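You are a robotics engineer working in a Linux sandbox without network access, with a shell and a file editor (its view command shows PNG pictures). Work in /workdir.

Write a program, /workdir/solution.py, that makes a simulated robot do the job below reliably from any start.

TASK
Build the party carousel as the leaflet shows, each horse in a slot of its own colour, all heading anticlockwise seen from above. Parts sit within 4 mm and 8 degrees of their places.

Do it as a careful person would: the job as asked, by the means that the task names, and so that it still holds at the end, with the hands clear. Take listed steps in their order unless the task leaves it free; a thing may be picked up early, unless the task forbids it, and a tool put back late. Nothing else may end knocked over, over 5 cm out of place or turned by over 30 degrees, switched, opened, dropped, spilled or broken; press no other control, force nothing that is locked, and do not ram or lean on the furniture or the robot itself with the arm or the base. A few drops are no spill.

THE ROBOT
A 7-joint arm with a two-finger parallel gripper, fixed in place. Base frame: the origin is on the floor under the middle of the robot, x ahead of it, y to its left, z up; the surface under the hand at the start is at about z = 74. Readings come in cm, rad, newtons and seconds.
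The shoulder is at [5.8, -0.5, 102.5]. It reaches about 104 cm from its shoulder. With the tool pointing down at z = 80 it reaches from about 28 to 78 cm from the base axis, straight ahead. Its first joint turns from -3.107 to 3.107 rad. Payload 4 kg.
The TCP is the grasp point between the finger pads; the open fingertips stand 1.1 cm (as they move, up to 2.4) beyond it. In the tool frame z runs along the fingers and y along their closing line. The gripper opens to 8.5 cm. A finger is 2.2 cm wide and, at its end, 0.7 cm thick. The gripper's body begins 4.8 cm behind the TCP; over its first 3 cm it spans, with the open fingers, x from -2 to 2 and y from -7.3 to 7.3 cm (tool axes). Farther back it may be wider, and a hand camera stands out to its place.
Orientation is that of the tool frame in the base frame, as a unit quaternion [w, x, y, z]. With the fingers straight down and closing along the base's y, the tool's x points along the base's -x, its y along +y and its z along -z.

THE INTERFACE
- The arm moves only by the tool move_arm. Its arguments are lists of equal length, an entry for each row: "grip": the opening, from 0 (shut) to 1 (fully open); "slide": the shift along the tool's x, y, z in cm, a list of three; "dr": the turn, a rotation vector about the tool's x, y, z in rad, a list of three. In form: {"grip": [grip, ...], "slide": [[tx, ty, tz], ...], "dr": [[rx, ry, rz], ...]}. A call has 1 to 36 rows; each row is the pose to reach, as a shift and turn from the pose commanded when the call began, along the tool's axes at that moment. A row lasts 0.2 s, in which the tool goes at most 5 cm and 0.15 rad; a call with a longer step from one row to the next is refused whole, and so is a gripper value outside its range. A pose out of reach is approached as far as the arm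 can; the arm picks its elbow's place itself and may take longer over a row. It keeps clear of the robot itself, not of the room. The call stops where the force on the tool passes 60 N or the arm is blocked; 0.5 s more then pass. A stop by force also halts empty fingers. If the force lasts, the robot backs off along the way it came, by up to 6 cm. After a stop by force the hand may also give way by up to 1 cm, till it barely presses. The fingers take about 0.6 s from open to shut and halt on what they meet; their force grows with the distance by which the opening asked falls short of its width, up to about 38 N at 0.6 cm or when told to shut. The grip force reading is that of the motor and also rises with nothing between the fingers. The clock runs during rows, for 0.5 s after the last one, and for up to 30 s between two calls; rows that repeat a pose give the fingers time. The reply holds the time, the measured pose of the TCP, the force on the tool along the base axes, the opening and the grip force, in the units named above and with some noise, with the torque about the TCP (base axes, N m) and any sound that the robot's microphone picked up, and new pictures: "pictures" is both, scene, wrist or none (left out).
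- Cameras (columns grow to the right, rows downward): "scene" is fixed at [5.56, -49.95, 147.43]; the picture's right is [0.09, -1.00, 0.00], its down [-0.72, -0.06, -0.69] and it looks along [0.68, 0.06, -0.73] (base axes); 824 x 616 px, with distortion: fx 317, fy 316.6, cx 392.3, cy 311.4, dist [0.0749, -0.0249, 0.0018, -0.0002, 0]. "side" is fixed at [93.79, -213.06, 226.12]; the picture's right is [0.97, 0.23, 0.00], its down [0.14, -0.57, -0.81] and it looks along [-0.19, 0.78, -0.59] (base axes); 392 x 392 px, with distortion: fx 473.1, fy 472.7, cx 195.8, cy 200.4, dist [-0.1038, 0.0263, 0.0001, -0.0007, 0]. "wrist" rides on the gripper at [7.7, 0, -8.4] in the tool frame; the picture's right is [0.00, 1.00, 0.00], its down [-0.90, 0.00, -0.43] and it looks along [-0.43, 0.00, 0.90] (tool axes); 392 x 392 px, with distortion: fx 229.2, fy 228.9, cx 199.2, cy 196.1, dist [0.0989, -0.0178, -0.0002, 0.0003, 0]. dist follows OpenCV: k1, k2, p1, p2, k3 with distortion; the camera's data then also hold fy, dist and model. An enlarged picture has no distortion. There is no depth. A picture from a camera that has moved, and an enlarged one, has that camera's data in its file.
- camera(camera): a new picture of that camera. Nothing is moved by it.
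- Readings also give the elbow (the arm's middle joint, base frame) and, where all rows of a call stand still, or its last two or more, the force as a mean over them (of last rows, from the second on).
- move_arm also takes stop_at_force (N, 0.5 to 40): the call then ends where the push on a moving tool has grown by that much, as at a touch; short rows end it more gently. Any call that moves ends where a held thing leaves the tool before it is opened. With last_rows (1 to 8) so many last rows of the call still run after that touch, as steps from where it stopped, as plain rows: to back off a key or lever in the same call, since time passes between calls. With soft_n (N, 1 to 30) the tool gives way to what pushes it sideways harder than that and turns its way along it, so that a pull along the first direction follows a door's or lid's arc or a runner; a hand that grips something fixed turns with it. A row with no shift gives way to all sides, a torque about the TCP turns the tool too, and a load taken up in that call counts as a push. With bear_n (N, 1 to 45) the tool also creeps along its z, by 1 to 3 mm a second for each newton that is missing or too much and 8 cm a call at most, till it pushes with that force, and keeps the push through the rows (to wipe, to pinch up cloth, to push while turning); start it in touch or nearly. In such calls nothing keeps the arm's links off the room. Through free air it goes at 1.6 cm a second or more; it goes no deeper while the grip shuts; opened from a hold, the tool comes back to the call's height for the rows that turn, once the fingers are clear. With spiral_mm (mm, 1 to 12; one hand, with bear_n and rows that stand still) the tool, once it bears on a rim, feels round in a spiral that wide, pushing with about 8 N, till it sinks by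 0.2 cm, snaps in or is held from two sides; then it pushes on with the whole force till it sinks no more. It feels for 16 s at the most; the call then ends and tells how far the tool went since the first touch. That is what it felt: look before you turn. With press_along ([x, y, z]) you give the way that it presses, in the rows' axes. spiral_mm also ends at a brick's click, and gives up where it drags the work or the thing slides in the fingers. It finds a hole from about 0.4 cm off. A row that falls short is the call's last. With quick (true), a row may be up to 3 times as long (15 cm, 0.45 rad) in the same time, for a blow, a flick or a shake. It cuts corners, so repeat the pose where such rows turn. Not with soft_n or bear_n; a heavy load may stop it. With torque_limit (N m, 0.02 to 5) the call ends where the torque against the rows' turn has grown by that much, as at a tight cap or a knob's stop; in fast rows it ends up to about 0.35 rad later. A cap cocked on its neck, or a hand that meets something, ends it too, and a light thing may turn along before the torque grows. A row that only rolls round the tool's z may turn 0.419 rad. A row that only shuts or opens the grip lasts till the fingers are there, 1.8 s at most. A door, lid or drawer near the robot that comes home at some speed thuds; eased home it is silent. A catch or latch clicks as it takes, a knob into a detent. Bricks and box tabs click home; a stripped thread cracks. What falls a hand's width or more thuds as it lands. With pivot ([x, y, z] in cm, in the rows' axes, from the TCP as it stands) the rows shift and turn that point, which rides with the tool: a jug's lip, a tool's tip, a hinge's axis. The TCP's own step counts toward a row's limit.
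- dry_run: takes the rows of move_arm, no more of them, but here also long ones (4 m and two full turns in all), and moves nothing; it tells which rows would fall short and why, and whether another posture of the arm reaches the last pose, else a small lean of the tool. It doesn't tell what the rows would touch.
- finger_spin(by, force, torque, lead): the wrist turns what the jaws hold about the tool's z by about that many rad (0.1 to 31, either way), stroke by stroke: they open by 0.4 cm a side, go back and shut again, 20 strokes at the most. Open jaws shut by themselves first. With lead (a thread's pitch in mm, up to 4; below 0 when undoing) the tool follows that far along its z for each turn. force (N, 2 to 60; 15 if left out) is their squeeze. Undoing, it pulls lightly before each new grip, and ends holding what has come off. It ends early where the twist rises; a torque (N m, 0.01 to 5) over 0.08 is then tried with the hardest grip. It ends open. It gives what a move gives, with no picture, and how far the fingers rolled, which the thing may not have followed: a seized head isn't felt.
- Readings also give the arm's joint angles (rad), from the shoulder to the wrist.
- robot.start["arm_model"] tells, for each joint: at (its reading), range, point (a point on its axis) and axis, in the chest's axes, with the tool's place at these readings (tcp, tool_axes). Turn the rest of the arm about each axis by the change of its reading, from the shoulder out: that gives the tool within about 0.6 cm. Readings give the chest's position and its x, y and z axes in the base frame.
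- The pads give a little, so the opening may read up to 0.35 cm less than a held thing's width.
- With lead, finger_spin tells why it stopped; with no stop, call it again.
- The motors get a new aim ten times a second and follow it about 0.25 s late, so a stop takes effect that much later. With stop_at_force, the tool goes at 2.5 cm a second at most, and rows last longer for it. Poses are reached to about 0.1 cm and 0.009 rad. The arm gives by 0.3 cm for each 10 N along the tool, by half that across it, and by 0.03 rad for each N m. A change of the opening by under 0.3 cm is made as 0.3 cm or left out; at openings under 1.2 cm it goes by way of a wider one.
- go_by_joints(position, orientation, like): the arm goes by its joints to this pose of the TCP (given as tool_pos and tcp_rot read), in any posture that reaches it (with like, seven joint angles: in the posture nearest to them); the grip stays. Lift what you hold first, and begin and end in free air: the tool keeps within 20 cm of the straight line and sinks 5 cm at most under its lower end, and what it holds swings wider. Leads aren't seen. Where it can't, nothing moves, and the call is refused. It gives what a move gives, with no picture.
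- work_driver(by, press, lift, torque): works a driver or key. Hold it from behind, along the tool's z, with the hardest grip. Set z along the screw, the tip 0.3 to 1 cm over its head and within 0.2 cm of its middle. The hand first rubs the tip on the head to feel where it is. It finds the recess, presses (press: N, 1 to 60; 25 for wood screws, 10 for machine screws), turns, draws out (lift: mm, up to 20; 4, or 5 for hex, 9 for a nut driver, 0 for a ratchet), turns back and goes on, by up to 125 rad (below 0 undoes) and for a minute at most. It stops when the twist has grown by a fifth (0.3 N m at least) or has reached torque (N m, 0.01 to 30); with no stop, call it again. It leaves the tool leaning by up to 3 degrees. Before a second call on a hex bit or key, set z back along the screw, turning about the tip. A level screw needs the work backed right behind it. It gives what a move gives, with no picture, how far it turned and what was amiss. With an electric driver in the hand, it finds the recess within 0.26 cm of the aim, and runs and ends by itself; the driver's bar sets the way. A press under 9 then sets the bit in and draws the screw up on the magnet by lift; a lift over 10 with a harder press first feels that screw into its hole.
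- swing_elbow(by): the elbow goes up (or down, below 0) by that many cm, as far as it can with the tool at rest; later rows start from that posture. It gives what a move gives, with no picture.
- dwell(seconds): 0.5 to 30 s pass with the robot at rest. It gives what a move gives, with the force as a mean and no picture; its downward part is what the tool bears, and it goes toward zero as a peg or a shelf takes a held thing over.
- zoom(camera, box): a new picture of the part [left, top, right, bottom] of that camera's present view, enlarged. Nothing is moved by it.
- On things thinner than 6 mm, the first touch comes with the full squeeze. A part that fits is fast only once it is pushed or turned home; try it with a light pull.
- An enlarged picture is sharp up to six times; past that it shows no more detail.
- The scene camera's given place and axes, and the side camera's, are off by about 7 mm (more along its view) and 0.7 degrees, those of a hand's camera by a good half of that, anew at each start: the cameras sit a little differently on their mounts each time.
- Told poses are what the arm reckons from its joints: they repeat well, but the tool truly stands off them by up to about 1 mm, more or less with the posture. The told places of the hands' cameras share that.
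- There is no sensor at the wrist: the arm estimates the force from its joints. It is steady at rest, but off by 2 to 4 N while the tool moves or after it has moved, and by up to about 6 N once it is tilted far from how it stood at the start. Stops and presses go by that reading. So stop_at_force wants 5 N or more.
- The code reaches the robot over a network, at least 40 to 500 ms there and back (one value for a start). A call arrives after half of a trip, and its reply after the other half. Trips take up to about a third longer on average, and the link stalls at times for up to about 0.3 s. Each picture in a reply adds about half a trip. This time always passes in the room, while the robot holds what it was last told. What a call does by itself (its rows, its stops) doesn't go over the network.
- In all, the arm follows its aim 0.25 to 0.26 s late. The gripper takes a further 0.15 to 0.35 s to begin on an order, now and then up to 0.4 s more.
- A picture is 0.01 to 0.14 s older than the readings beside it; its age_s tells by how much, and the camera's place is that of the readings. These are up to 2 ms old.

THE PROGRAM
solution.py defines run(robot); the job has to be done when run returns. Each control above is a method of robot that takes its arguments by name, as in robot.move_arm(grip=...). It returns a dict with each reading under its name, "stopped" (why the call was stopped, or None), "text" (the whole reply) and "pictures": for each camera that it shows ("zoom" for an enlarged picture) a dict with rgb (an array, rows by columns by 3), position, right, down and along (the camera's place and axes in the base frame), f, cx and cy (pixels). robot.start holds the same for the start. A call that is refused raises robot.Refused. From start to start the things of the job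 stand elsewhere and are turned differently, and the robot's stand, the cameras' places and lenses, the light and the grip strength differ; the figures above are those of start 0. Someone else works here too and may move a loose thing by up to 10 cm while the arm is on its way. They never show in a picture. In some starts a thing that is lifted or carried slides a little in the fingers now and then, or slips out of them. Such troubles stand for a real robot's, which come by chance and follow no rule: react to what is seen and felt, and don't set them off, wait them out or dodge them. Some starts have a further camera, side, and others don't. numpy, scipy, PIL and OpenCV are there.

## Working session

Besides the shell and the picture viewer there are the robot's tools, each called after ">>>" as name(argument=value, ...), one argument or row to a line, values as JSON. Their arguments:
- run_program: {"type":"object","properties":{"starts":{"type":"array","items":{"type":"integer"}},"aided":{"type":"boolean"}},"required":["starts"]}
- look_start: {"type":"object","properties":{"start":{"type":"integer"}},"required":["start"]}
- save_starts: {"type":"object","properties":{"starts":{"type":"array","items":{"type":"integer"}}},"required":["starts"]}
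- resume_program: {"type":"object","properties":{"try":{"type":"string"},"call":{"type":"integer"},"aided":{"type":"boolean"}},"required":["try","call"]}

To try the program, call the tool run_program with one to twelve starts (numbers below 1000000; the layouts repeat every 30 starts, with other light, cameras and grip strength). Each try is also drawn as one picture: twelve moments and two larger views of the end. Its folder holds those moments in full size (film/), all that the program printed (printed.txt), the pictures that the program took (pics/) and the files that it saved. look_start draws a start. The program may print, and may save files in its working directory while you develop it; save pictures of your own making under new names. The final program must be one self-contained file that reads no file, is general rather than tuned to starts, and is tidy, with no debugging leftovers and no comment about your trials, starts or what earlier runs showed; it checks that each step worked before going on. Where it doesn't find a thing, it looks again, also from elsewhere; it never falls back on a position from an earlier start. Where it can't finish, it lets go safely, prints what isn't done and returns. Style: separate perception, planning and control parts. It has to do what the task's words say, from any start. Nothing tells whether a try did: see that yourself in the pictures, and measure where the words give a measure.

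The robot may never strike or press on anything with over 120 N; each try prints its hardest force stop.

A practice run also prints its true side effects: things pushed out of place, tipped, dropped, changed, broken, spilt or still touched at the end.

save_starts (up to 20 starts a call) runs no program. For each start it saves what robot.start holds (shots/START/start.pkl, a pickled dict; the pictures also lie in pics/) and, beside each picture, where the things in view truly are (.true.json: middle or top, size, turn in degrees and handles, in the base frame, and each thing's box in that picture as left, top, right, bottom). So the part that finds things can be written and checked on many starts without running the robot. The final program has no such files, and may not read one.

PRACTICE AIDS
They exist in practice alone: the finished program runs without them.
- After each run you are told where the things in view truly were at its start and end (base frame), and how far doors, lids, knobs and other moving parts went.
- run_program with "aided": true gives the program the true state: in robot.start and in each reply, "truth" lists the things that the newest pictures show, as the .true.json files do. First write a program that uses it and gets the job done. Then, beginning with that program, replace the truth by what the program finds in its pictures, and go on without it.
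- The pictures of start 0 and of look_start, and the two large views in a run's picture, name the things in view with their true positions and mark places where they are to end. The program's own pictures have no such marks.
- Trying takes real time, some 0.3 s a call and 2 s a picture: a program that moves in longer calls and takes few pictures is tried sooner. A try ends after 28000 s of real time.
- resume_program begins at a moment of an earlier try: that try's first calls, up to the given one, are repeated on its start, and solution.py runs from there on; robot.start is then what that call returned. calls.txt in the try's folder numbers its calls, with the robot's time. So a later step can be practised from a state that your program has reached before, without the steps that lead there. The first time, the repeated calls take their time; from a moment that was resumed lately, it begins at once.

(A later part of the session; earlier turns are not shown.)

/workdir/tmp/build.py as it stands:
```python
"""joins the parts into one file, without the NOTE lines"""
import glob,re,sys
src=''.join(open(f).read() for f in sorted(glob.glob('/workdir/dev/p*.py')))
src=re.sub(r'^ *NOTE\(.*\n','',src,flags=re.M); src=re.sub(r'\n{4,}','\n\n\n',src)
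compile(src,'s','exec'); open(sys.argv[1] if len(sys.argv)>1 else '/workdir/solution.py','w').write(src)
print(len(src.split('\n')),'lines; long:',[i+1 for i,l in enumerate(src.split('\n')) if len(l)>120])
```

```bash
cd /workdir && cat dev/p9_job.py
```

```text
# =============================================================================
# The job: taking parts and seating them
# =============================================================================

GOES = 12    # attempts at one step

# Where to try a part that meets the rim of its seat: shifts along x and y, and a turn.
FEELERS = [(0, 0, 0), (0, 0, 0), (0.13, 0, 0.05), (-0.13, 0, -0.05), (0, 0.13, 0.1), (0, -0.13, -0.1)]

# By how much a part may have swung between the pads.
SWINGS = [-0.48, -0.32, -0.16, -0.08, 0.08, 0.16, 0.32, 0.48]


def centred(hold, grasp):
    """A part's pose in the tool frame once the pads have drawn it into line with the planned grasp."""
    planned = inverse(grasp.tool)
    swing = turn_vector(hold[:3, :3] @ planned[:3, :3].T)[1]
    pinch = np.array([0, 0, fingertip(grasp.hold.width) - 0.8])
    shift = (apply(hold @ grasp.tool, pinch) - pinch) * [1, 0, 1]
    return nudged(planned, np.array([*shift, 0, swing, 0]), pinch)


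def overlap(grasp):
    """How far a part could slide along its axis before its hold leaves the pads."""
    tips = apply(grasp.tool, oblong(1.1, 0, fingertip(grasp.hold.width)))
    return min(grasp.hold.high - tips[:, 2].min() - 0.1, 2.3)


class Builder:
    """Takes one part after another and puts it into its seat."""

    def __init__(self, robot):
        self.arm = Arm(robot)
        self.kinematics = self.arm.kinematics
        self.cameras = Cameras(robot, self.arm)
        self.tabletop = Tabletop()
        self.scout = Scout(self.arm, self.cameras, self.tabletop)
        self.held = self.grasp = self.first_grasp = self.origin = None
        self.fitted = {}

    def planner(self, handled):
        return Planner(self.kinematics, self.tabletop, handled)

    def loose(self, kind):
        """The parts of a kind that are not on the carousel yet, those nearest to the shoulder first."""
        parts = [thing for thing in self.tabletop.of_kind(kind) if thing.root.kind is not BASE]
        return sorted(parts, key=lambda thing: np.linalg.norm(thing.middle - self.kinematics.shoulder))

    def approach(self, part, goal):
        """Brings the open hand before a part and has a close look. Gives the grasp to take it by, or None."""
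        grasp = None
        for looks in range(4):
            grasp = self.planner(part).choose_grasp(part, self.arm.aim, goal)
            if grasp is None:
                break
            before = backed_off(part.pose @ grasp.tool)
            self.arm.grip = grasp.opening
            if looks and close(self.arm.aim, before):
                break
            try:
                self.scout.go(before)
            except Setback:
                part.shunned.append(before)
                raise
            self.scout.confirm(part)
        return grasp

    def take(self, part, grasp):
        """Closes the fingers on a part that the hand stands before, and lifts it clear."""
        tool, width = part.pose @ grasp.tool, grasp.hold.width
        tolerance = 0.06 * (grasp.opening - width)
        self.arm.steer(backed_off(tool, 4.5), 2 * tolerance)
        if not self.scout.still_there(part):
            self.arm.move(backed_off(self.arm.aim, 3))
            raise Setback(f"the {part.kind.name} has moved")
        tool = part.pose @ grasp.tool
        part.shunned.append(tool)
        part.handled = True
        if not self.arm.feel(self.arm.biased(tool), 0.5, 8):
            self.arm.move(backed_off(self.arm.aim))
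            raise Setback(f"the fingers met something beside the {part.kind.name}")
        self.arm.steer(tool, tolerance)
        hold = inverse(self.arm.pose) @ part.pose
        self.arm.set_grip(0)
        NOTE("grip", part, self.arm.opening, part.pose, tool)
        self.held, self.grasp, self.origin = part, grasp._replace(tool=inverse(centred(hold, grasp))), part.pose
        self.first_grasp = self.grasp
        if isinstance(grasp.hold, Pinch) and self.arm.opening > max(0.5 * width, 0.45):
            self.grasp = self.grasp._replace(hold=grasp.hold._replace(width=self.arm.opening))
        elif not width - 0.35 < self.arm.opening < width + 0.25:
            self.let_go()
            self.tabletop.forget(part)
            raise Setback(f"the fingers did not close properly on the {part.kind.name}")
        lift = 2.0 if part.support is None else 3.0
        part.support, part.clarity, part.extent, part.shunned = None, 0.0, 0, []
        self.arm.feel(shifted(self.arm.aim, UP * lift), 0.5, 20)
        self.check_hold()

    def pick_up(self, part, goal):
        """Takes a part, if it can be so held that it can go to a goal. Tells whether it can."""
        grasp = self.approach(part, goal)
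        if grasp:
            self.take(part, grasp)
        return grasp is not None

    def fetch(self, kind, goal):
        """Gets a part of a kind into the hand, so held that it can go to its goal; one that was begun with first."""
        for handled in (True, False):
            parts = [part for part in self.loose(kind) if part.handled == handled]
            if any(self.pick_up(part, goal) for part in parts):
                return
            for part in parts:
                for detour in self.planner(part).detours(part, self.arm.aim, goal):
                    if self.pick_up(part, detour):
                        NOTE("detour", part, detour.rough, detour.support and detour.support.kind.name, self.grasp.hold.width, tilt_of(part.pose @ self.grasp.tool))
                        self.leave_at(detour)
                        raise Setback(f"the {kind.name} first had to be put where it can be taken")
        for part in self.loose(kind):
            part.handled = True
            self.tabletop.forget(part)
        raise Setback(f"no {kind.name} can be taken")

    def let_go(self):
        self.arm.set_grip(self.grasp.opening)
        self.held = None
        self.arm.move(backed_off(self.arm.aim), 1.5)

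    def check_hold(self):
        """Notes where the held part is now, or that it has left the fingers."""
        part = self.held
        part.pose = self.arm.pose @ inverse(self.grasp.tool)
        if self.arm.opening < self.grasp.hold.width - 0.4:
            NOTE("dropped", part, part.pose, self.arm.opening)
            self.held = None
            self.tabletop.forget(part)
            raise Setback(f"the {part.kind.name} slipped out of the fingers")

    def load(self):
        """The held part as balls in the tool frame."""
        skin = apply(inverse(self.grasp.tool), self.held.kind.skin)
        return np.c_[skin, np.full(len(skin), 0.2)][::len(skin) // 300 + 1]

    def carry(self, pose):
        """Brings the held part to a pose."""
        router = functools.partial(self.planner(self.held).route, opening=self.grasp.hold.width, load=self.load())
        try:
            self.arm.go(pose @ self.grasp.tool, router, 3.0)
        finally:
            self.check_hold()

    def measure(self, support, may_have_spun=False):
        """Fits the held part and what it is to go on to views that show both."""
        tabletop, part, tool = self.tabletop, self.held, self.arm.pose
        self.check_hold()
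        wrist, *aside = views = [self.cameras.shoot("wrist"), *self.cameras.close_up("scene", part.pose[:3, 3], 11)]
        mounts = [view.loosen(0.3) for view in aside]
        if support and part.kind in (DECK, CANOPY):
            support = support.support
        members, fits = tabletop.borne_by(support) if support else [], []
        for used, swings in (([wrist], [0]), ([wrist], SWINGS), (views, [-0.05, 0.05])):
            pose = slipped_pose(used, part.kind, part.pose, tool, overlap(self.grasp), swings, tabletop.bodies([part]))
            guesses = [held_guess(part.kind, pose, tool, self.grasp.hold.closings is None)]
            guesses += [seated_guess(tabletop.whole(support))] if support else []
            fit(views, guesses, tabletop.bodies([part, *members]), (0.35, 0.2, 0.1, 0.05), mounts, 400)
            fits.append((guesses[0].agreement - 0.08 * bool(fits), guesses))
            if guesses[0].agreement > 0.42:
                break
        held, *under = max(fits, key=lambda one: one[0])[1]
        if may_have_spun:
            held = spun_guess(views, part.kind, held, tool, tabletop.bodies([part]))
        NOTE("measure", part, held, *under, (held.pose - part.pose)[:3, 3], gap(held.pose, part.pose)[1] * 57.3)
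        if held.agreement < 0.25:
            raise Setback(f"the {part.kind.name} could not be made out in the hand")
        self.grasp, part.pose = self.grasp._replace(tool=inverse(held.pose) @ tool), held.pose
        for guess in under:
            if guess.agreement > 0.25:
                tabletop.relocate(support, guess.pose)
            elif guess.count > 60:
                self.scout.follow(support.root, [wrist, self.cameras.shoot("scene")])

    def find_hole(self):
        """Shows the post's underside to the scene camera and notes how its square hole is turned."""
        showings = self.planner(self.held).showings(self.grasp, self.arm.aim, self.cameras.first["scene"])
        for tool in itertools.islice(showings, 4):
            self.carry(tool @ inverse(self.grasp.tool))
            for view in self.cameras.close_up("scene", self.held.pose[:3, 3], 5):
                guess = held_guess(POST, self.held.pose, self.arm.pose, True)
                fit([view], [guess], [], (1.5, 0.8, 0.4, 0.2, 0.1, 0.05), [view.loosen(0.6)])
                angle, plainness = hole_turn(view, guess.pose)
                NOTE("hole", self.held, guess, angle * 57.3, plainness)
                if guess.agreement > 0.3 and plainness > 0.4:
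                    self.grasp = self.grasp._replace(tool=frame(yaw=-angle) @ self.grasp.tool)
                    return
        raise Setback("the hole under the post could not be made out")

    def hover(self, goal):
        """Brings the held part over its goal and sees how it lies in the fingers. Gives the option to put it at."""
        part = self.held
        for looks in range(4):
            choice = self.planner(part).choose_place(self.grasp, self.arm.aim, goal, leeway=0.4)
            if choice is None:
                break
            over = shifted(goal.place(choice[0]), UP * (goal.depth + HOVER))
            if looks and close(part.pose, over):
                return choice[0]
            self.carry(over)
            self.measure(goal.support, may_have_spun=part.kind is FLAG)
        raise Setback(f"no room for the hand where the {part.kind.name} is to go")

    def lower(self, goal, option):
        """Lines the held part up and lowers it home, feeling for the way in where it meets a rim."""
        part = self.held
        for x, y, yaw in FEELERS:
            self.arm.steer(shifted(goal.place(option), UP * (goal.depth + 0.5)) @ self.grasp.tool, 0.15)
            self.measure(goal.support)
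            place = goal.place(option) @ frame((x, y, 0), yaw=yaw * (part.kind is POST))
            over = shifted(place, UP * (goal.depth + 0.25))
            self.arm.steer(over @ self.grasp.tool, 0.04, inverse(self.grasp.tool)[:3, 3])
            NOTE("before", part, place, self.arm.pose @ inverse(self.grasp.tool))
            slid = (self.arm.pose @ (inverse(self.first_grasp.tool) - inverse(self.grasp.tool)))[2, 3]
            self.arm.feel(shifted(self.arm.aim, -UP * (goal.depth + 0.4 + max(slid, 0))), 0.2, 8)
            self.check_hold()
            NOTE("after", part, place, part.pose)
            if part.pose[2, 3] - place[2, 3] < np.clip(0.4 * goal.depth, 0.35, 0.55):
                return
            self.arm.move(shifted(self.arm.aim, UP * (over[2, 3] + 0.35 - part.pose[2, 3])), 0.5)
        raise Setback(f"the {part.kind.name} does not go home")

    def deliver(self, goal):
        """Puts the held part at a goal, lets go and checks how it sits. Gives the part."""
        part, option = self.held, self.hover(goal)
        self.lower(goal, option)
        part.pose = goal.place(option)
        self.let_go()
        if not self.scout.check_placed(part, goal.support):
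            raise Setback(f"the {part.kind.name} does not sit properly")
        return part

    def set_down(self):
        """Lowers the held part onto whatever lies below it on the table, and lets go only once it is down."""
        part, width = self.held, self.grasp.hold.width
        for force in (6, 9, 12) if beyond(self.tabletop.edge, part.middle[None])[0] < 0 else ():
            fingers = moved_beads(self.arm.pose, hand_beads(width))
            lowest = min(part.skin[:, 2].min() + 0.5, (fingers[:, 2] - fingers[:, 3]).min() - 0.15)
            self.arm.feel(shifted(self.arm.aim, UP * (TABLE_TOP - lowest)), 0.5, force)
            self.check_hold()
            if self.planner(part).room([self.arm.pose], width, self.load(), give=np.inf) < 1.5:
                self.let_go()
                self.tabletop.forget(part)
                return
        raise Setback(f"the {part.kind.name} could not be set down")

    def leave_at(self, goal):
        """Leaves the held part at a goal; at a rough one, to rest as it will."""
        if not goal.rough:
            self.deliver(goal)
            return
        choice = self.planner(self.held).choose_place(self.grasp, self.arm.aim, goal, leeway=0.4)
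        if choice:
            self.carry(shifted(choice[0], UP * HOVER))
        self.set_down()

    def put_aside(self):
        """Gets rid of any held part: at a safe place, or failing that on whatever lies below it."""
        if self.held is None:
            return
        planner = self.planner(self.held)
        goals = [] if isinstance(self.grasp.hold, Pinch) else planner.refuges(self.held, self.origin)
        for goal in goals + planner.dump(self.held):
            with contextlib.suppress(Setback):
                self.leave_at(goal)
            if self.held is None:
                return
        self.set_down()

    def persist(self, step):
        """Has several goes at a step, if need be, with the hand free at the start of each."""
        for _ in range(GOES):
            try:
                self.put_aside()
                return step()
            except Impasse:
                raise
            except Exception as setback:
                print(f"{type(setback).__name__}: {setback}.")
        raise Impasse("too many setbacks in one step")

    def open_steps(self):
        seated = [thing for thing in self.tabletop.things if thing.root.kind is BASE]
        return [step for step in range(len(STEPS)) if self.fitted.get(step) not in seated]

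    def advance(self):
        """Does the first of the leaflet's steps that is still open."""
        self.scout.find_lost()
        step = self.open_steps()[0]
        kind, support, seat = STEPS[step]
        goal = seat_goal(kind, self.tabletop.of_kind(support)[0], seat)
        if not self.loose(kind):
            self.scout.find(Thing(kind, goal.support.pose))
        if not self.loose(kind):
            raise Impasse(f"no {kind.name} is to be found")
        part = next(filter(goal.met_by, self.loose(kind)), None)
        if part is None:
            self.fetch(kind, goal)
            if kind is POST:
                self.find_hole()
            part = self.deliver(goal)
        part.support, self.fitted[step] = goal.support, part
        if kind is FLAG and not goal.liked().met_by(part) and self.pick_up(part, goal.liked()):
            NOTE("turning", part, part.pose)
            self.deliver(goal)

    def withdraw(self):
        """Takes the hand up and away from the carousel."""
        above = shifted(self.arm.aim, UP * max(HAVEN_HEIGHT - self.arm.aim[2, 3], 3))
        self.arm.feel(self.kinematics.within_reach(above, 0.5), 1.5, 15)

    def build(self):
        """Goes through the leaflet. Gives the steps that are not done."""
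        try:
            self.persist(self.scout.survey)
            NOTE("stock", None, *[kind.name for kind in self.tabletop.lacking()])
            while self.open_steps():
                self.persist(self.advance)
        except Exception as reason:
            print(f"Giving up: {reason}.")
        for closing in (self.put_aside, self.withdraw):
            with contextlib.suppress(Setback, self.arm.robot.Refused):
                closing()
        return [STEPS[step] for step in self.open_steps()]


def run(robot):
    undone = Builder(robot).build()
    if undone:
        print("Not done:", ", ".join(f"{kind.name} on the {support.name}" for kind, support, _ in undone) + ".")
    else:
        print("The carousel is built.")
```

```bash
cd /workdir && cat dev/p8_scout.py; cat dev/p0_head.py
```

```text
# =============================================================================
# The job: looking round
# =============================================================================

LOOKOUT_HEIGHT = TABLE_TOP + 36
ROLLS = (0.6, 2.2, 3.8, 5.4)    # turns of the hand that show a place from four sides
OTHER_ROLLS = (1.4, 3.0, 4.6, 5.9)


class Scout:
    """Carries the hand's camera about, finds the things and keeps their poses up to date."""

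    def __init__(self, arm, cameras, tabletop):
        self.arm, self.cameras, self.tabletop = arm, cameras, tabletop
        self.kinematics = arm.kinematics
        self.doubted = []

    def lookout(self, point, roll, height=LOOKOUT_HEIGHT, aside=0.0):
        """A tool pose above a point, or that far to the camera's side of it."""
        tool = upright_tool(self.kinematics.bearing(point) + roll)
        return self.kinematics.within_reach(frame((point[0], point[1], height), tool) @ frame((aside, 0, 0)))

    def go(self, pose):
        """Takes the empty hand to a pose, over the top of any part that may have been moved into its way."""
        planner = Planner(self.kinematics, self.tabletop)
        self.arm.go(pose, functools.partial(planner.route, opening=self.arm.grip, floor=TABLE_TOP + 19))

    def peek(self, point, roll, height=LOOKOUT_HEIGHT, aside=0.0):
        """A list with a view from a lookout, or from as much higher as there is room; empty if there is no way."""
        self.arm.grip = WIDEST
        planner = Planner(self.kinematics, self.tabletop)
        for level in np.arange(height, LOOKOUT_HEIGHT + 10, 4):
            pose = self.lookout(point, roll, level, aside)
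            if planner.room([pose], WIDEST) >= ROOMY:
                with contextlib.suppress(Setback):
                    self.go(pose)
                    return [self.cameras.shoot("wrist")]
                break
        return []

    def find_base(self):
        """Finds the base, if need be from several places, and brings the hand above it."""
        self.arm.move(shifted(self.arm.aim, UP * max(LOOKOUT_HEIGHT - self.arm.aim[2, 3], 0.5)))
        base = self.tabletop.begin_with_base(list(self.cameras.first.values()))
        for bearing in (0, -0.6, 0.6):
            if base is None:
                self.arm.settle_posture(self.lookout(turn(UP * bearing) @ [42, 0, 0], 0.6))
                base = self.tabletop.begin_with_base([self.cameras.shoot("wrist"), self.cameras.shoot("scene")])
        if base is None:
            raise Setback("the base is nowhere to be seen")
        self.arm.settle_posture(self.lookout(base.middle, 0.6))
        return base

    def survey(self):
        """Finds all things, and works out from them how the cameras truly sit."""
        tabletop, wrist, scene = self.tabletop, self.cameras.mounts["wrist"], self.cameras.mounts["scene"]
        centre = self.find_base().middle
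        above = []
        for roll in ROLLS:
            self.arm.travel([self.kinematics.sweep(self.arm.aim, self.lookout(centre, roll))])
            above.append(self.cameras.shoot("wrist"))
        aside = [self.cameras.shoot("scene")]
        base = tabletop.begin_with_base(above[::-1])
        if base is None:
            raise Setback("the base is not where it seemed to be")
        wrist.balance(above, base.pose)
        scene.balance(aside, base.pose)
        base.pose = refined(above, BASE, base.pose, [], 1.0, 0.05, [wrist]).pose
        tabletop.trace_edge(above + aside)
        tabletop.seek(above, LARGE_THINGS, 0.45)
        self.align_wrist(above, tabletop.things)
        self.align_scene(aside, (3, 2, 1, 0.5, 0.3))
        tabletop.take_stock(above + aside)
        self.search(STOCK, lookouts=4)
        close = []
        for roll, tilt in ((4.7, 0.35), (3.1, 0), (1.2, -0.35)):
            tool = upright_tool(self.kinematics.bearing(base.middle) + roll) @ turn([0, tilt, 0])
            pose = backed_off(frame(base.middle, tool), 12)
            if Planner(self.kinematics, tabletop).room([pose], WIDEST) < 2 or self.kinematics.slack(pose) < 0:
                pose = self.lookout(base.middle, roll, TABLE_TOP + 21)
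            self.go(pose)
            close.append(self.cameras.shoot("wrist"))
        if not self.follow(base, close[-1:]):
            self.align_wrist(above + close, [base])
        self.review(aside[0])

    def align_wrist(self, views, things):
        guesses = [seated_guess(thing, 2) for thing in things]
        fit(views, guesses, self.tabletop.bodies(things), mounts=[self.cameras.mounts["wrist"]])
        for thing, guess in zip(things, guesses):
            self.tabletop.relocate(thing, guess.pose)

    def align_scene(self, views, reaches):
        guesses = [Guess(*thing.body, []) for thing in self.tabletop.things]
        fit(views, guesses, [], reaches, [self.cameras.mounts["scene"]])

    def search(self, kinds, near=None, lookouts=10):
        """Looks from one place after another till nothing of these kinds is lacking."""
        if near is None:
            spots = self.tabletop.spots(22, 4)
            middle = self.tabletop.things[0].middle
            places = [(spot, roll) for spot, roll in zip(spots, itertools.cycle((0.6, 5.6)))]
            places.sort(key=lambda place: abs(np.linalg.norm(place[0] - middle) - 30))
        else:
            places = [(near, roll, TABLE_TOP + 27) for roll in ROLLS]
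        views = []
        for place in places[:lookouts]:
            if not self.tabletop.lacking(kinds):
                return
            views = views[-3:] + self.peek(*place)
            self.tabletop.trace_edge(views[-1:])
            self.tabletop.take_stock(views + [self.cameras.shoot("scene")])

    def look_round(self, point, height, rolls):
        """Slanting views of a point from several sides, and the scene camera's enlarged and whole views."""
        rolls = sorted(rolls, reverse=bool(self.kinematics.stance(self.arm.aim)[3] > np.pi))
        views = [view for roll in rolls for view in self.peek(point, roll, point[2] + height, 8)]
        return views + self.cameras.close_up("scene", point, 0.7 * height) + [self.cameras.shoot("scene")]

    def track_down(self, part):
        """Looks for a part that may rest anyhow: round one place after another, then closely where it seems to be."""
        tabletop, below = self.tabletop, np.array([*part.middle[:2], TABLE_TOP])
        spots = sorted(tabletop.spots(28, 4), key=lambda spot: np.linalg.norm(spot - below))
        sides, nearby = itertools.cycle([(ROLLS, OTHER_ROLLS), (OTHER_ROLLS, ROLLS)]), []
        for place, (far_rolls, near_rolls) in zip([below, below, *spots], sides):
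            views = self.look_round(place, 27, far_rolls)
            if place is below:
                self.review(views[-1], views[:-1])
                nearby = views
            sure, pose = likeliest(views, tabletop, part.kind, place)
            NOTE("lead", part, sure, pose)
            if sure > (0.1 if place is below else 0.2):
                middle = apply(pose, part.kind.mesh.centre)
                sure, pose = likeliest(self.look_round(middle, 16, near_rolls), tabletop, part.kind, middle, [pose])
                NOTE("stray", part, sure, pose)
                if sure > 0.33:
                    stray = Thing(part.kind, settled(part.kind, pose), handled=True)
                    stray.shunned = part.shunned
                    tabletop.things.append(stray)
                    break
        self.review_jars(nearby)

    def find(self, thing):
        """Looks for what is no longer where it was: first near there, then all over the table."""
        if not thing.handled:
            self.search([thing.kind], thing.middle)
            self.search([thing.kind])
        if thing.handled or (thing.kind.holds and self.tabletop.lacking([thing.kind])):
            self.track_down(thing)
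        NOTE("found", thing, *[other.pose for other in self.tabletop.of_kind(thing.kind)])

    def find_lost(self):
        while self.tabletop.lost:
            thing = self.tabletop.lost[-1]
            self.find(thing)
            self.tabletop.lost.remove(thing)

    def follow(self, root, views):
        """Refits a thing that bears others, wherever nearby it now stands. Tells whether it had been moved."""
        whole, others = self.tabletop.whole(root), self.tabletop.bodies(self.tabletop.borne_by(root))
        guess = refined(views, whole.kind, root.pose, others, 0.3, 0.04)
        if guess.agreement < 0.35 and guess.count > 60:
            spots = grid(root.pose[:2, 3] - 13, root.pose[:2, 3] + 13, 0.6).reshape(-1, 3)
            for _, pose in likely_poses(views, whole.kind, np.eye(4), spots, [], 4):
                rival = refined(views, whole.kind, pose, others, 0.8, 0.2)
                guess = rival if rival.agreement > max(guess.agreement + 0.1, 0.3) else guess
        moved = gap(guess.pose, root.pose)[0] > 0.4
        NOTE("follow", root, guess, root.pose, guess.pose)
        if guess.agreement > 0.25:
            self.tabletop.relocate(root, guess.pose)
        return moved

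    def review(self, scene, views=()):
        """Checks in a scene view that all still stands where it stood. Tells whether anything had moved."""
        tabletop, moved = self.tabletop, False
        for thing in [thing for thing in tabletop.things if thing.support is None]:
            guess = refined([scene], thing.kind, thing.pose, tabletop.bodies([thing]), 0.4, 0.05)
            if guess.count < max(25, 0.6 * thing.extent):
                continue
            if guess.agreement > 0.4 * thing.clarity and gap(guess.pose, thing.pose)[0] < 1.5:
                thing.clarity, thing.extent = max(thing.clarity, guess.agreement), max(thing.extent, guess.count)
            elif thing.kind in (BASE, LEAFLET):
                moved |= self.follow(thing, [scene, *views])
            elif thing.clarity > 0.4:
                NOTE("gone", thing, guess, thing.clarity)
                tabletop.forget(thing)
                moved = True
        if moved:
            tabletop.take_stock([scene, *views])
        return moved

    def review_jars(self, views):
        """Checks that no jar has been knocked out of its ring."""
        for jar in [jar for jar in self.tabletop.of_kind(JAR) if jar.support]:
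            guess = refined(best_views(views, jar.middle, 4), JAR, jar.pose, self.tabletop.bodies([jar]), 0.15, 0)
            NOTE("jar", jar, guess)
            if guess.count > 200 and guess.agreement < 0.15:
                self.tabletop.forget(jar)

    def accept(self, part, guess):
        """Takes over a part's fit if it is good enough, and tells whether it is.

        Less is asked each time that the part has turned up again where it seemed to be missing.
        """
        doubts = sum(gap(pose, part.pose)[0] < 1.5 for pose in self.doubted)
        if guess.agreement < max(0.33 * 0.75 ** doubts, 0.15):
            self.doubted.append(part.pose)
            return False
        part.pose = guess.pose
        return True

    def inspect(self, part, views):
        """Refits a part that the hand is about to take. Tells whether it is there."""
        poses = [part.pose]
        if part.kind.turns == 1 and lean_of(part.pose) < 0.3:
            turns = 2 if part.support else 12
            poses = [part.pose @ frame(yaw=k * 2 * np.pi / turns) for k in range(turns)]
        if part.support and part.support.kind is RACK:
            poses = [start for pose in poses for start in rocked(pose)]
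        guess = max((refined(views, part.kind, pose, self.tabletop.bodies([part]), 0.5, 0.15) for pose in poses),
                    key=lambda guess: guess.agreement - 0.15 * gap(guess.pose, part.pose)[0])
        NOTE("inspect", part, guess, lean_of(guess.pose) * 57.3)
        return self.accept(part, guess)

    def still_there(self, part):
        """Has a last look at a part just before the fingers go round it."""
        guess = refined([self.cameras.shoot("wrist")], part.kind, part.pose, self.tabletop.bodies([part]), 0.2, 0.05)
        NOTE("last", part, guess)
        return gap(guess.pose, part.pose)[0] < 0.5 and self.accept(part, guess)

    def confirm(self, part):
        """Has a close look at a part before the hand, and at the whole table."""
        views = [self.cameras.shoot("wrist")]
        if not self.inspect(part, views):
            self.tabletop.forget(part.support if part.support and part.support.kind is RACK else part)
        scene = self.cameras.shoot("scene")
        self.review(scene, views)
        if part not in self.tabletop.things:
            self.tabletop.take_stock(views + [scene])
            raise Setback(f"the {part.kind.name} was not where it had been")

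    def fit_placed(self, part, support):
        """Fits a part that was let go, and what bears it. Gives the part's guess and where it ought to be."""
        tabletop, root = self.tabletop, support.root
        _, *aside = views = [self.cameras.shoot("wrist"), *self.cameras.close_up("scene", part.middle, 11)]
        freedoms = spreads((0.2, 0.2, 0.15), 0.03, 0.06 if part.kind.turns else 0)
        guess, under = Guess(*part.body, freedoms, part.pose[:3, 3]), seated_guess(tabletop.whole(root))
        fit(views, [guess, under], tabletop.bodies([part, *tabletop.borne_by(root)]),
            mounts=[view.loosen(0.3) for view in aside], count=400)
        NOTE("seated", part, guess, under, (inverse(under.pose @ inverse(root.pose) @ part.pose) @ guess.pose))
        return guess, under.pose

    def check_placed(self, part, support):
        """Looks whether a part that was let go sits where it was put, if need be from several sides."""
        for roll in (None, 0.8, 3.1, 5.4):
            if roll is not None:
                self.go(self.lookout(part.middle, roll, part.middle[2] + 14))
            if support is None:
                if self.inspect(part, [self.cameras.shoot("wrist")]):
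                    return True
                break
            guess, root_pose = self.fit_placed(part, support)
            place = root_pose @ inverse(support.root.pose) @ part.pose
            distance, angle = gap(guess.pose, place)
            if guess.agreement > 0.25 and guess.count > 40 and distance < 0.35 and angle < 0.12:
                self.tabletop.relocate(support.root, root_pose)
                upright = place @ frame(yaw=yaw_of(inverse(place) @ guess.pose))
                part.pose, part.support = guess.pose if part.kind in HORSES.values() else upright, support
                return True
        self.tabletop.forget(part)
        return False
"""Builds the party carousel in the order of its leaflet.

Lengths are in cm, angles in rad, forces in N. A pose is a 4 x 4 matrix in the
robot's base frame unless its name says otherwise. The sections of the file:
geometry, the shapes of the parts, perception, planning, control and the job.
"""
import contextlib
import functools
import itertools
from collections import namedtuple

import cv2
import numpy as np
from scipy.ndimage import gaussian_filter
from scipy.spatial import ConvexHull, cKDTree
from scipy.spatial.transform import Rotation
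```

```bash
cd /workdir && cat dev/p6_planner.py; cat dev/p5_arm.py
```

```text
# =============================================================================
# Planning: grasps, places and routes clear of all that is known
# =============================================================================

BACK_OFF = 7.0    # how far behind a grasp, along the fingers, the hand stops to look
HOVER = 2.5       # how far above the mouth of its seat a part stops to be looked at
ROOMY = 2.5       # a clearance that needs no improving
SPREADS = {1.8: 0.0, 1.1: 0.6, 0.6: 1.5}    # by how much the fingers open beyond a part, and the cost of it
NO_LOAD = np.zeros((0, 4))

# tool: the tool's pose in the part's frame. opening: that of the fingers as they come and go.
Grasp = namedtuple("Grasp", "tool hold opening cost")


class Goal:
    """Where a part is to go: onto a support and that deep into it, or else onto the table.

    options: its possible poses in the support's frame, each with how much less it is liked.
    rough: whether it is only to be got out of an awkward place, by any pinch.
    """

    def __init__(self, options, support=None, depth=0.0, rough=False):
        self.options, self.support, self.depth, self.rough = options, support, depth, rough

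    def place(self, option):
        return option if self.support is None else self.support.pose @ option

    def liked(self):
        """The same goal with only those options that nothing speaks against."""
        return Goal([(option, 0.0) for option, dislike in self.options if not dislike], self.support, self.depth)

    def met_by(self, part):
        return any(alike(part.kind, part.pose, self.place(option), 0.3, 0.12) for option, _ in self.options)


def backed_off(pose, distance=BACK_OFF):
    return pose @ frame((0, 0, -distance))


def tilt_of(tool):
    return np.pi - lean_of(tool)


@functools.cache
def pad_settings(hold, lowest, tilt, least):
    """Tool poses at a tilt with the pads on a hold and their lowest corner at a height, the firmest first."""
    rotation = upright_tool(0) @ turn([0, tilt, 0])
    face = np.array([(x, 0, z) for x in np.linspace(-0.5, 0.5, 5) * hold.breadth
                     for z in np.linspace(hold.low, hold.high, 25)])
    settings = []
    for side in np.linspace(-2.4, 2.4, 49):
        tip = np.array([side, 0, lowest + 1.1 * abs(np.sin(tilt))])
        x, _, z = ((face - tip) @ rotation).T
        inside = np.clip(np.minimum(1.1 - np.abs(x), np.minimum(-z, 3.6 + z)), 0, 0.8)
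        firmness = np.sqrt(inside / 0.8).mean() * (hold.high - hold.low) * (1 - 0.01 * abs(side))
        if firmness > least:
            settings.append((firmness, backed_off(frame(tip, rotation), fingertip(hold.width))))
    return sorted(settings, key=lambda setting: -setting[0])


def grasps(kind, pose, upright_after):
    """The ways to take a part as it rests, the best first."""
    lying = lean_of(pose) > 0.5
    options = []
    for hold in kind.holds:
        closings, heights, tilts = hold.closings, [hold.low], np.arange(-8, 9) * np.pi / 24
        least = 0.3 if closings is None else 0.09 if lying else 0.15
        if lying:
            level = np.arctan2(pose[2, 1], pose[2, 0]) + QUARTER
            closings = closings or [level + half + lean for half in (0, np.pi) for lean in (0, -0.2, 0.2, -0.4, 0.4)]
            heights = np.arange(hold.low - (0 if upright_after and not hold.breadth else 1.0), hold.high - 0.7, 0.5)
            tilts = np.arange(-13, 14) * np.pi / (24 if upright_after else 18)
        for closing, tilt in itertools.product(closings or np.arange(24) * np.pi / 12, tilts):
            about = frame(yaw=closing - QUARTER)
            attitude = pose @ about @ frame(rotation=upright_tool(0) @ turn([0, tilt, 0]))
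            if abs(attitude[2, 1]) > 0.72 or tilt_of(attitude) > 1.1:
                continue
            cost = (hold.cost + tilt_of(attitude) + (abs(tilt) if upright_after else tilt_of(attitude))
                    + 2 * abs(attitude[2, 1]))
            tips = oblong(1.1, hold.width / 2 + 1, fingertip(hold.width))
            for lowest in heights:
                for firmness, tool in pad_settings(hold, lowest, tilt, least):
                    if apply(pose @ about @ tool, tips)[:, 2].min() > TABLE_TOP + 0.12:
                        weakness = min(0.5 / firmness, 1.3 + 0.1 / firmness)
                        options += [Grasp(about @ tool, hold, hold.width + spread, cost + extra + weakness)
                                    for spread, extra in SPREADS.items()]
                        break
    return sorted(options, key=lambda grasp: grasp.cost)


def pinches(kind, pose):
    """The ways to get some hold of a part, however it rests, the best first."""
    options = []
    for pinch, side, levelling in itertools.product(kind.pinches, (1, -1), (0, 0.3)):
        line, middle = side * pose[:3, :3] @ pinch.line, apply(pose, pinch.middle)
        askew = np.clip(np.arcsin(0.999 * line[2]), -levelling, levelling)
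        closing = turn(unit(np.cross(UP, line)) * askew) @ line
        if abs(closing[2]) > 0.85 or (levelling and abs(askew) < 0.02):
            continue
        down = unit(closing * closing[2] - UP)
        for swing, slide in itertools.product(np.arange(-7, 8) / 7, (0, -0.6, 0.6, -1.1, 1.1)):
            along = turn(closing * swing) @ down
            touch = (frame(middle, np.c_[np.cross(closing, along), closing, along])
                     @ frame((slide, 0, abs(line @ along) * pinch.width / 2 - fingertip(pinch.width))))
            tips = apply(touch, oblong(1.1, pinch.width / 2 + 1, fingertip(pinch.width)))
            most = (tips[:, 2].min() - TABLE_TOP - 0.12) / -along[2]
            for depth in np.unique(np.minimum([0, 0.15, 0.5, 1.0], most)) if most > 0.03 and along[2] < -0.45 else ():
                cost = tilt_of(touch) + abs(closing[2]) + abs(askew) + 0.3 / (depth + 0.1) + 0.5 * abs(slide)
                options += [Grasp(inverse(pose) @ backed_off(touch, -depth), pinch, pinch.width + spread, cost + extra)
                            for spread, extra in SPREADS.items() if pinch.width + spread <= WIDEST]
    return sorted(options, key=lambda grasp: grasp.cost)


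def own_cost(kind, grasp):
    """What speaks against a grasp because the hand comes near the rest of the part."""
    skin = apply(inverse(grasp.tool), kind.skin)
    between = grasp.hold.width / 2 + (0.2 if isinstance(grasp.hold, Pinch) else 0.06)
    jutting = skin[(np.abs(skin[:, 1]) > between) | (skin[:, 2] < -2.5)]
    balls = np.concatenate([moved_beads(frame((0, 0, -back)), hand_beads(grasp.opening)) for back in (0, 1.5, 3)]
                           + [hand_beads(grasp.hold.width)])
    clearance = Obstacles([jutting]).clearance(balls)
    return np.inf if clearance < 0.1 else 0.1 / (clearance + 0.2) * (kind is FLAG)


def seat_goal(kind, support, *seats):
    """The goal of a part in any of some seats. Canopy and flag are best turned as the leaflet draws them."""
    options = []
    for seat in seats:
        turns, dislike = seat.turns or 24, 0.0
        if kind.turns and not seat.turns:
            drawn, dislike = max(kind.turns, 2), 3.0
            offset = yaw_of(support.root.pose) - yaw_of(support.pose)
            options += [(seat.pose @ frame(yaw=offset + k * 2 * np.pi / drawn), 0.0) for k in range(drawn)]
        options += [(seat.pose @ frame(yaw=k * 2 * np.pi / turns), dislike) for k in range(turns)]
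    return Goal(options, support, seats[0].depth)


def on_table(places):
    """A list with the goal of a part at any of some places, if there are any."""
    return [Goal([(place, 0.0) for place in places])] if places else []


class Obstacles:
    """The surfaces of some things, for asking how far balls stay from them."""

    def __init__(self, points):
        self.tree = cKDTree(np.concatenate([*points, [[0, 0, -1e3]]]), balanced_tree=False, compact_nodes=False)

    def clearance(self, balls):
        least = ROOMY
        for group, bound in ((balls[balls[:, 3] <= 1], 1), (balls[balls[:, 3] > 1], 5.5)):
            distances = self.tree.query(group[:, :3], distance_upper_bound=bound + ROOMY)[0]
            least = (distances - group[:, 3]).min(initial=least)
        return least


class Planner:
    """Chooses grasps and routes among the things that are known, leaving out the one being handled."""

    def __init__(self, kinematics, tabletop, handled=None):
        self.kinematics, self.tabletop = kinematics, tabletop
        self.things = [thing for thing in tabletop.things if thing is not handled]
        self.obstacles = Obstacles([thing.skin for thing in self.things])
        self.neighbours = functools.cache(
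            lambda support: Obstacles([thing.skin for thing in self.things if thing is not support]))
        corners = tabletop.edge.points[tabletop.edge.vertices]
        self.fence = ConvexHull(np.concatenate([corners, (circle(25, 0, 8) + kinematics.shoulder)[:, :2]]))

    def headroom(self, balls, give=0.0):
        """How far balls stay above the table and, with some give, off the walls that may stand round it."""
        return (np.minimum(balls[:, 2] - TABLE_TOP, 6 + give - beyond(self.fence, balls)) - balls[:, 3]).min()

    def balls(self, poses, opening, load=NO_LOAD):
        return np.concatenate([part for pose in poses
                               for part in (self.kinematics.links(pose, opening), moved_beads(pose, load))])

    def room(self, poses, opening, load=NO_LOAD, give=0.0):
        """The least clearance of the robot and its load at some tool poses."""
        balls = self.balls(poses, opening, load)
        return min(self.obstacles.clearance(balls), self.headroom(balls, give))

    def hand_cost(self, tool, grasp, support, lift, allowance, leeway=0.0):
        """What speaks against having the hand here, coming and going both along its fingers and upward.

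        With leeway, the hand may stop that much short, and the joints may go a little past their bounds.
        """
        tool = shifted(tool, UP * leeway)
        poses = [tool, backed_off(tool, 3), backed_off(tool), *[shifted(tool, UP * lift * k / 3) for k in (1, 2, 3)]]
        slack = min(self.kinematics.slack(pose) for pose in (poses[0], poses[2], poses[5])) + leeway / 4
        cost = 3 * max(0.3 - slack, 0)
        hand = moved_beads(tool, hand_beads(grasp.opening))
        if slack < 0 or cost >= allowance or self.obstacles.clearance(hand) < 0.12:
            return np.inf
        balls = np.concatenate([self.balls(poses, grasp.opening), moved_beads(tool, hand_beads(grasp.hold.width))])
        if self.headroom(balls) < 0.08 or self.obstacles.clearance(balls) < 0.12:
            return np.inf
        neighbours = self.neighbours(support)
        cost += 4 * (neighbours.clearance(moved_beads(tool, throat_beads(grasp.opening))) < 0)
        return cost + 0.3 / (neighbours.clearance(balls) + 0.1) - 0.3 / (ROOMY + 0.1)

    def roll_cost(self, start, end):
        return 0.04 * abs(self.kinematics.stance(start)[3] - self.kinematics.stance(end)[3])

    def choose_place(self, grasp, start, goal, allowance=np.inf, leeway=0.0):
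        """The best of a goal's options for a held part, with its cost; or None."""
        best, tools = None, [goal.place(option) @ grasp.tool for option, _ in goal.options]
        costs = [dislike + self.roll_cost(start, tool) for tool, (_, dislike) in zip(tools, goal.options)]
        for k in np.argsort(costs):
            if costs[k] >= allowance:
                break
            cost = costs[k] + self.hand_cost(tools[k], grasp, goal.support, goal.depth + HOVER,
                                             allowance - costs[k], leeway)
            if cost < allowance:
                best, allowance = (goal.options[k][0], cost), cost - 0.05
        return best

    def choose_grasp(self, thing, start, goal):
        """The best grasp that serves to take a thing and to bring it to its goal, or None."""
        best, allowance = None, 9.0
        upright = lean_of(goal.options[0][0]) < 0.5
        for grasp in pinches(thing.kind, thing.pose) if goal.rough else grasps(thing.kind, thing.pose, upright):
            if grasp.cost >= allowance:
                break
            tool = thing.pose @ grasp.tool
            cost = grasp.cost + self.roll_cost(start, tool) + sum(gap(tool, other)[1] < 0.6 for other in thing.shunned)
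            cost += self.hand_cost(tool, grasp, thing.support, 4, allowance - cost)
            cost += own_cost(thing.kind, grasp) if cost < allowance else 0
            place = self.choose_place(grasp, tool, goal, allowance - cost) if cost < allowance else None
            if place:
                best, allowance = grasp, cost + place[1] - 0.03
        return best

    def parking(self, thing, pose):
        """Poses on free stretches of the table, in easy reach, in which a thing rests as it does in a pose."""
        spots = self.tabletop.spots(2, thing.kind.mesh.radius + 3)
        distances = np.linalg.norm((spots - self.kinematics.shoulder)[:, :2], axis=1)
        room = cKDTree(np.concatenate([other.skin[:, :2] for other in self.things])).query(spots[:, :2])[0]
        room -= thing.kind.mesh.radius
        costs = (np.maximum(0.2 * np.abs(distances - 52), distances - 60) - np.minimum(room, 9)
                 + 0.05 * np.linalg.norm(spots - thing.middle, axis=1)
                 + 0.4 * np.maximum(beyond(self.fence, spots), -20)
                 + np.maximum(beyond(self.tabletop.edge, spots), -15))
        costs[(room < 1.5) | (distances > 70) | (distances < 33)] = np.inf
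        rest = max(thing.kind.rests, key=lambda rest: rest[2, :3] @ pose[2, :3])
        places = []
        while len(places) < 24 and np.isfinite(costs).any():
            spot = spots[costs.argmin()]
            places += [frame(spot, yaw=k * np.pi / 4) @ rest for k in range(8)]
            costs[np.linalg.norm(spots - spot, axis=1) < 12] = np.inf
        return places

    def stabling(self, thing):
        """A list with the goal of a horse in the rack, if there is a stall for it."""
        for rack in self.tabletop.of_kind(RACK) if thing.kind in HORSES.values() else ():
            free = [stall for stall in STALLS
                    if all(gap(other.pose, rack.pose @ stall.pose)[0] > 1 for other in self.things)]
            if free:
                return [seat_goal(thing.kind, rack, *free)]
        return []

    def detours(self, thing, start, goal):
        """Goals from which a part that can't go straight to its own could be taken there, the best first."""
        stalls = [] if thing.support else self.stabling(thing)
        standing = on_table(self.parking(thing, np.eye(4))) if lean_of(thing.pose) > 0.5 else []
        places = self.parking(thing, thing.pose)
        yield from stalls
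        for onward in (goal, *stalls, *standing):
            if onward in standing:
                yield onward
            for first in range(0, len(places), 8):
                yield from on_table([place for place in places[first:first + 8]
                                     if self.choose_grasp(Thing(thing.kind, place), start, onward)])
        yield from self.dump(thing)

    def dump(self, thing):
        """A list with the goal of a part that is only to be let go just above some free stretch of the table."""
        places, options = self.parking(thing, thing.pose), []
        for k, place in enumerate(places):
            unturned = frame(rotation=turn(UP * k * np.pi / 4) @ thing.pose[:3, :3])
            lowest = apply(unturned, thing.kind.skin)[:, 2].min()
            foot = apply(unturned, thing.kind.mesh.centre) * [1, 1, 0] + UP * lowest
            spot = apply(place, thing.kind.mesh.centre) * [1, 1, 0] + UP * TABLE_TOP
            options += [(shifted(place, UP), 0.0), (shifted(unturned, spot - foot + UP), 1.5)]
        return [Goal(options, rough=True)] if options else []

    def refuges(self, thing, pose):
        """Goals at which a held part, taken from a pose, can be got rid of."""
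        return self.stabling(thing) + on_table(self.parking(thing, pose))

    def showings(self, grasp, start, view):
        """Tool poses over the table that turn a held part's underside to a fixed camera, the best first."""
        eye, options = view.pose[:3, 3], []
        for bearing, distance, height in itertools.product(np.arange(-1.2, 1.3, 0.3), (36, 46, 56, 66), (18, 26, 34)):
            foot = self.kinematics.shoulder * [1, 1, 0] + turn(UP * bearing) @ [distance, 0, TABLE_TOP + height]
            if beyond(self.fence, foot[None])[0] > -6 or not view.shows(view.project(foot), 40):
                continue
            sight = unit(eye - foot)
            for slant, side in itertools.product((0.5, 0.8), (-0.6, 0, 0.6)):
                down = turn(UP * side) @ turn(unit(np.cross(UP, sight)) * slant) @ sight
                across = unit(np.cross(UP, down))
                for roll in np.arange(12) * np.pi / 6:
                    tool = frame(foot, np.c_[across, np.cross(across, down), -down] @ turn(UP * roll)) @ grasp.tool
                    slack = self.kinematics.slack(tool)
                    if slack > 0.06:
                        options.append((tilt_of(tool) + 1.5 * np.arccos(down @ sight) + 0.01 * gap(start, tool)[0]
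                                        + 0.02 * np.linalg.norm(eye - foot) + 0.2 / slack, tool))
        chosen = []
        for _, tool in sorted(options, key=lambda option: option[0]):
            if all(gap(tool, other)[0] > 7 for other in chosen) and self.room([tool], grasp.opening) >= ROOMY:
                chosen.append(tool)
                yield tool

    def exits(self, pose, opening, load):
        """Straight ways out from a tool pose in a tight place, those with the most room above their ends first."""
        shifts = [-8 * pose[:3, 2], *circle(5, 0, 12), *circle(4, 4, 12), *circle(2, 0.5, 12)]
        ways = [[shifted(pose, shift * share) for share in np.linspace(0, 1, 9)] for shift in shifts]
        room, slack = self.room([pose], opening, load), self.kinematics.slack(pose)
        ways = [way for way in ways if self.kinematics.slack(way[-1]) > min(slack, 0) - 0.05
                and self.room(way, opening, load) > min(room, 0.5 * room, 1) - 0.1]
        ways.sort(key=lambda way: -self.room([shifted(way[-1], UP * rise) for rise in range(0, 21, 2)], opening, load))
        return ways[:4]

    def route(self, start, end, opening, load=NO_LOAD, floor=TABLE_TOP):
        """Legs from one tool pose to another, if need be with a sidestep at either end. None if there is no way."""
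        legs = self.arch(start, end, opening, load, floor)
        if legs:
            return legs
        for out, back in itertools.product(*([[pose], *self.exits(pose, opening, load)] for pose in (start, end))):
            legs = self.arch(out[-1], back[-1], opening, load, floor)
            if legs:
                return [leg for leg in (out, *legs, back[::-1]) if len(leg) > 1]
        return None

    def arch(self, start, end, opening, load, floor):
        """Legs from one tool pose to another: up, across and down, as low as is safe. None if there is no way."""
        kinematics = self.kinematics
        off_walls = self.headroom(self.balls([start, end], opening, load) + [0, 0, 100, 0])

        def room(poses):
            return self.room(poses, opening, load, give=max(ROOMY + 0.5 - off_walls, 0))

        def passable(poses):
            angles = np.array([kinematics.posture(pose) for pose in poses])
            return (min(map(kinematics.slack, poses[1:])) > min(kinematics.slack(start), 0) - 0.1
                    and np.abs(np.diff(angles[:, [4, 6]], axis=0)).max() < 0.9)

        rising, sinking = room([start]), room([end])
        direct = kinematics.sweep(start, end)
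        if len(direct) < 4 and room(direct) > min(rising, sinking) - 0.2 and passable(direct):
            return [direct]
        heights = np.arange(max(start[2, 3], end[2, 3], floor), TABLE_TOP + 55, 3)
        for leaning, height in itertools.product((0.0, 0.5), heights):
            first, last = (kinematics.within_reach(shifted(pose, UP * (height - pose[2, 3])), leaning)
                           for pose in (start, end))
            up, across, down = (kinematics.sweep(*ends) for ends in ((start, first), (first, last), (last, end)))
            if not passable(across):
                across = kinematics.swing(first, last)
            if (all(map(passable, (up, across, down))) and room(across) > ROOMY - 0.1
                    and room(up) > min(rising, 0.5 * rising, 1) - 0.1
                    and room(down) > min(sinking, 0.5 * sinking, 1) - 0.1):
                return [leg for leg in (up, across, down) if max(gap(leg[0], leg[-1])) > 0.005] or [direct]
        return None


# =============================================================================
# Planning: what the arm reaches and the ways it takes
# =============================================================================

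UPPER_ARM, FOREARM, WRIST_TO_TCP = 42.1, 31.4, 30.95
JOINT_BOUNDS = np.array([[-2.9, 2.9], [-2.0, 2.0], [-1, 1], [0.3, 2.42], [-2.7, 2.7], [0.2, 1.95], [-2.85, 2.85]])


def upright_tool(heading):
    """The tool pointing down, its camera looking toward the heading."""
    return turn(UP * heading) @ np.diag([-1.0, 1.0, -1.0])


class Kinematics:
    """The arm with its elbow straight above the line from shoulder to wrist."""

    def __init__(self, start):
        chest = frame(start["chest position"], np.transpose(start["chest axes"]))
        first, second = apply(chest, start["arm_model"]["point"][:2])
        self.shoulder = np.array([first[0], first[1], second[2]])

    def bearing(self, point):
        return np.arctan2(point[1] - self.shoulder[1], point[0] - self.shoulder[0])

    def posture(self, pose):
        """The joint angles for a tool pose; a wrist out of reach gives a straight elbow."""
        wrist = pose[:3, 3] - WRIST_TO_TCP * pose[:3, 2]
        span = np.linalg.norm(wrist - self.shoulder)
        elbow = np.arccos(np.clip((span ** 2 - UPPER_ARM ** 2 - FOREARM ** 2) / (2 * UPPER_ARM * FOREARM), -1, 1))
        lean = (np.arccos((wrist - self.shoulder)[2] / span)
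                - np.arctan2(FOREARM * np.sin(elbow), UPPER_ARM + FOREARM * np.cos(elbow)))
        bearing = self.bearing(wrist)
        hand = (turn(UP * bearing) @ turn([0, lean + elbow, 0])).T @ pose[:3, :3]
        return np.array([bearing, lean, 0, elbow, -np.arctan2(hand[1, 2], hand[0, 2]),
                         np.arccos(np.clip(hand[2, 2], -1, 1)), np.arctan2(hand[2, 1], hand[2, 0])])

    def slack(self, pose):
        """How far the joints stay from their bounds at a pose; below zero it is out of reach."""
        angles = self.posture(pose)
        return min((angles - JOINT_BOUNDS[:, 0]).min(), (JOINT_BOUNDS[:, 1] - angles).min())

    def elbow(self, pose):
        bearing, lean = self.posture(pose)[:2]
        return self.shoulder + turn(UP * bearing) @ turn([0, lean, 0]) @ UP * UPPER_ARM

    def stance(self, pose):
        """A tool pose as bearing, distance, height, roll and the three terms of its tilt."""
        point = pose[:3, 3]
        bearing, heading = self.bearing(point), np.arctan2(-pose[0, 1], pose[1, 1])
        return np.array([bearing, np.hypot(*(point - self.shoulder)[:2]), point[2], (heading - bearing) % (2 * np.pi),
                         *turn_vector(upright_tool(heading).T @ pose[:3, :3])])

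    def pose_at(self, stance):
        bearing, distance, height, roll = stance[:4]
        x, y = self.shoulder[:2] + distance * np.array([np.cos(bearing), np.sin(bearing)])
        return frame((x, y, height), upright_tool(bearing + roll) @ turn(stance[4:]))

    def within_reach(self, pose, leaning=0.0):
        """The pose, drawn toward the middle of the arm's range as far as need be.

        One that lies too far out is first leant outward, by up to that angle.
        """
        outward = turn(UP * self.bearing(pose[:3, 3]))[:, 0]
        for _ in range(100):
            elbow = self.posture(pose)[3]
            if JOINT_BOUNDS[3, 0] + 0.1 < elbow < JOINT_BOUNDS[3, 1] - 0.02:
                break
            if elbow < 1.5 and leaning > 0:
                pose, leaning = frame(pose[:3, 3], turn(np.cross(outward, UP) * 0.04) @ pose[:3, :3]), leaning - 0.04
            else:
                pose = shifted(pose, outward * (0.5 if elbow > 1.5 else -0.5))
        return pose

    def sweep(self, start, end):
        """Poses from start to end, round the shoulder and never through the last joint's stop."""
        first, last = self.stance(start), self.stance(end)
        change = np.abs(last - first)
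        count = int(max(gap(start, end)[0] / 3, change[[0, *range(3, 7)]].max() / 0.15)) + 2
        return [self.pose_at(stance) for stance in np.linspace(first, last, count)]

    def pose_of(self, angles):
        bearing, lean, _, elbow, twist, bend, roll = angles
        upper, fore = (turn(UP * bearing) @ turn([0, angle, 0]) for angle in (lean, lean + elbow))
        hand = fore @ turn(-UP * twist) @ turn([0, bend, 0]) @ turn(UP * (np.pi - roll))
        return frame(self.shoulder + (UPPER_ARM * upper + FOREARM * fore + WRIST_TO_TCP * hand) @ UP, hand)

    def swing(self, start, end):
        """Poses from start to end with all joints turning evenly."""
        first, last = self.posture(start), self.posture(end)
        count = int(np.abs(last - first).max() / 0.08) + 2
        return [self.pose_of(angles) for angles in np.linspace(first, last, count)]

    def links(self, pose, opening, elbow=None):
        """The hand and the arm as balls."""
        elbow = self.elbow(pose) if elbow is None else elbow
        wrist = pose[:3, 3] - WRIST_TO_TCP * pose[:3, 2]
        return np.concatenate([moved_beads(pose, hand_beads(round(opening, 1))), beads(wrist, elbow, 5.0),
                               beads(elbow, self.shoulder, 5.5)])


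def blend(start, end, share):
    rotation = start[:3, :3] @ turn(share * turn_vector(start[:3, :3].T @ end[:3, :3]))
    return frame(start[:3, 3] + share * (end[:3, 3] - start[:3, 3]), rotation)


def paced(poses, step, swing=0.125):
    """One pose for each row of a move along the poses, gathering and losing speed gently."""
    lengths = [max(distance / step, angle / swing, 1e-6) for distance, angle in map(gap, poses, poses[1:])]
    marks = np.cumsum([0, *lengths])
    for count in itertools.count(1):
        speeds = np.minimum(np.minimum(np.arange(1, count + 1), np.arange(count, 0, -1)) / 2.5, 1)
        if speeds.sum() >= marks[-1]:
            break
    places = np.interp(np.cumsum(speeds) / speeds.sum() * marks[-1], marks, np.arange(len(poses)))
    legs = np.minimum(places.astype(int), len(poses) - 2)
    return [blend(poses[leg], poses[leg + 1], place - leg) for leg, place in zip(legs, places)]
```

```bash
cd /workdir && python3 tmp/build.py && OMP_NUM_THREADS=1 python3 tmp/unused.py; grep -n "NOTE\|open(\|pickle\|truth" solution.py; cp solution.py tmp/cand_052.py; rm -rf tmp/dev_052; cp -r dev tmp/dev_052; python3 -c "import solution; print('ok')"
```

```text
2423 lines; long: []
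unused def run 2417
ok
```

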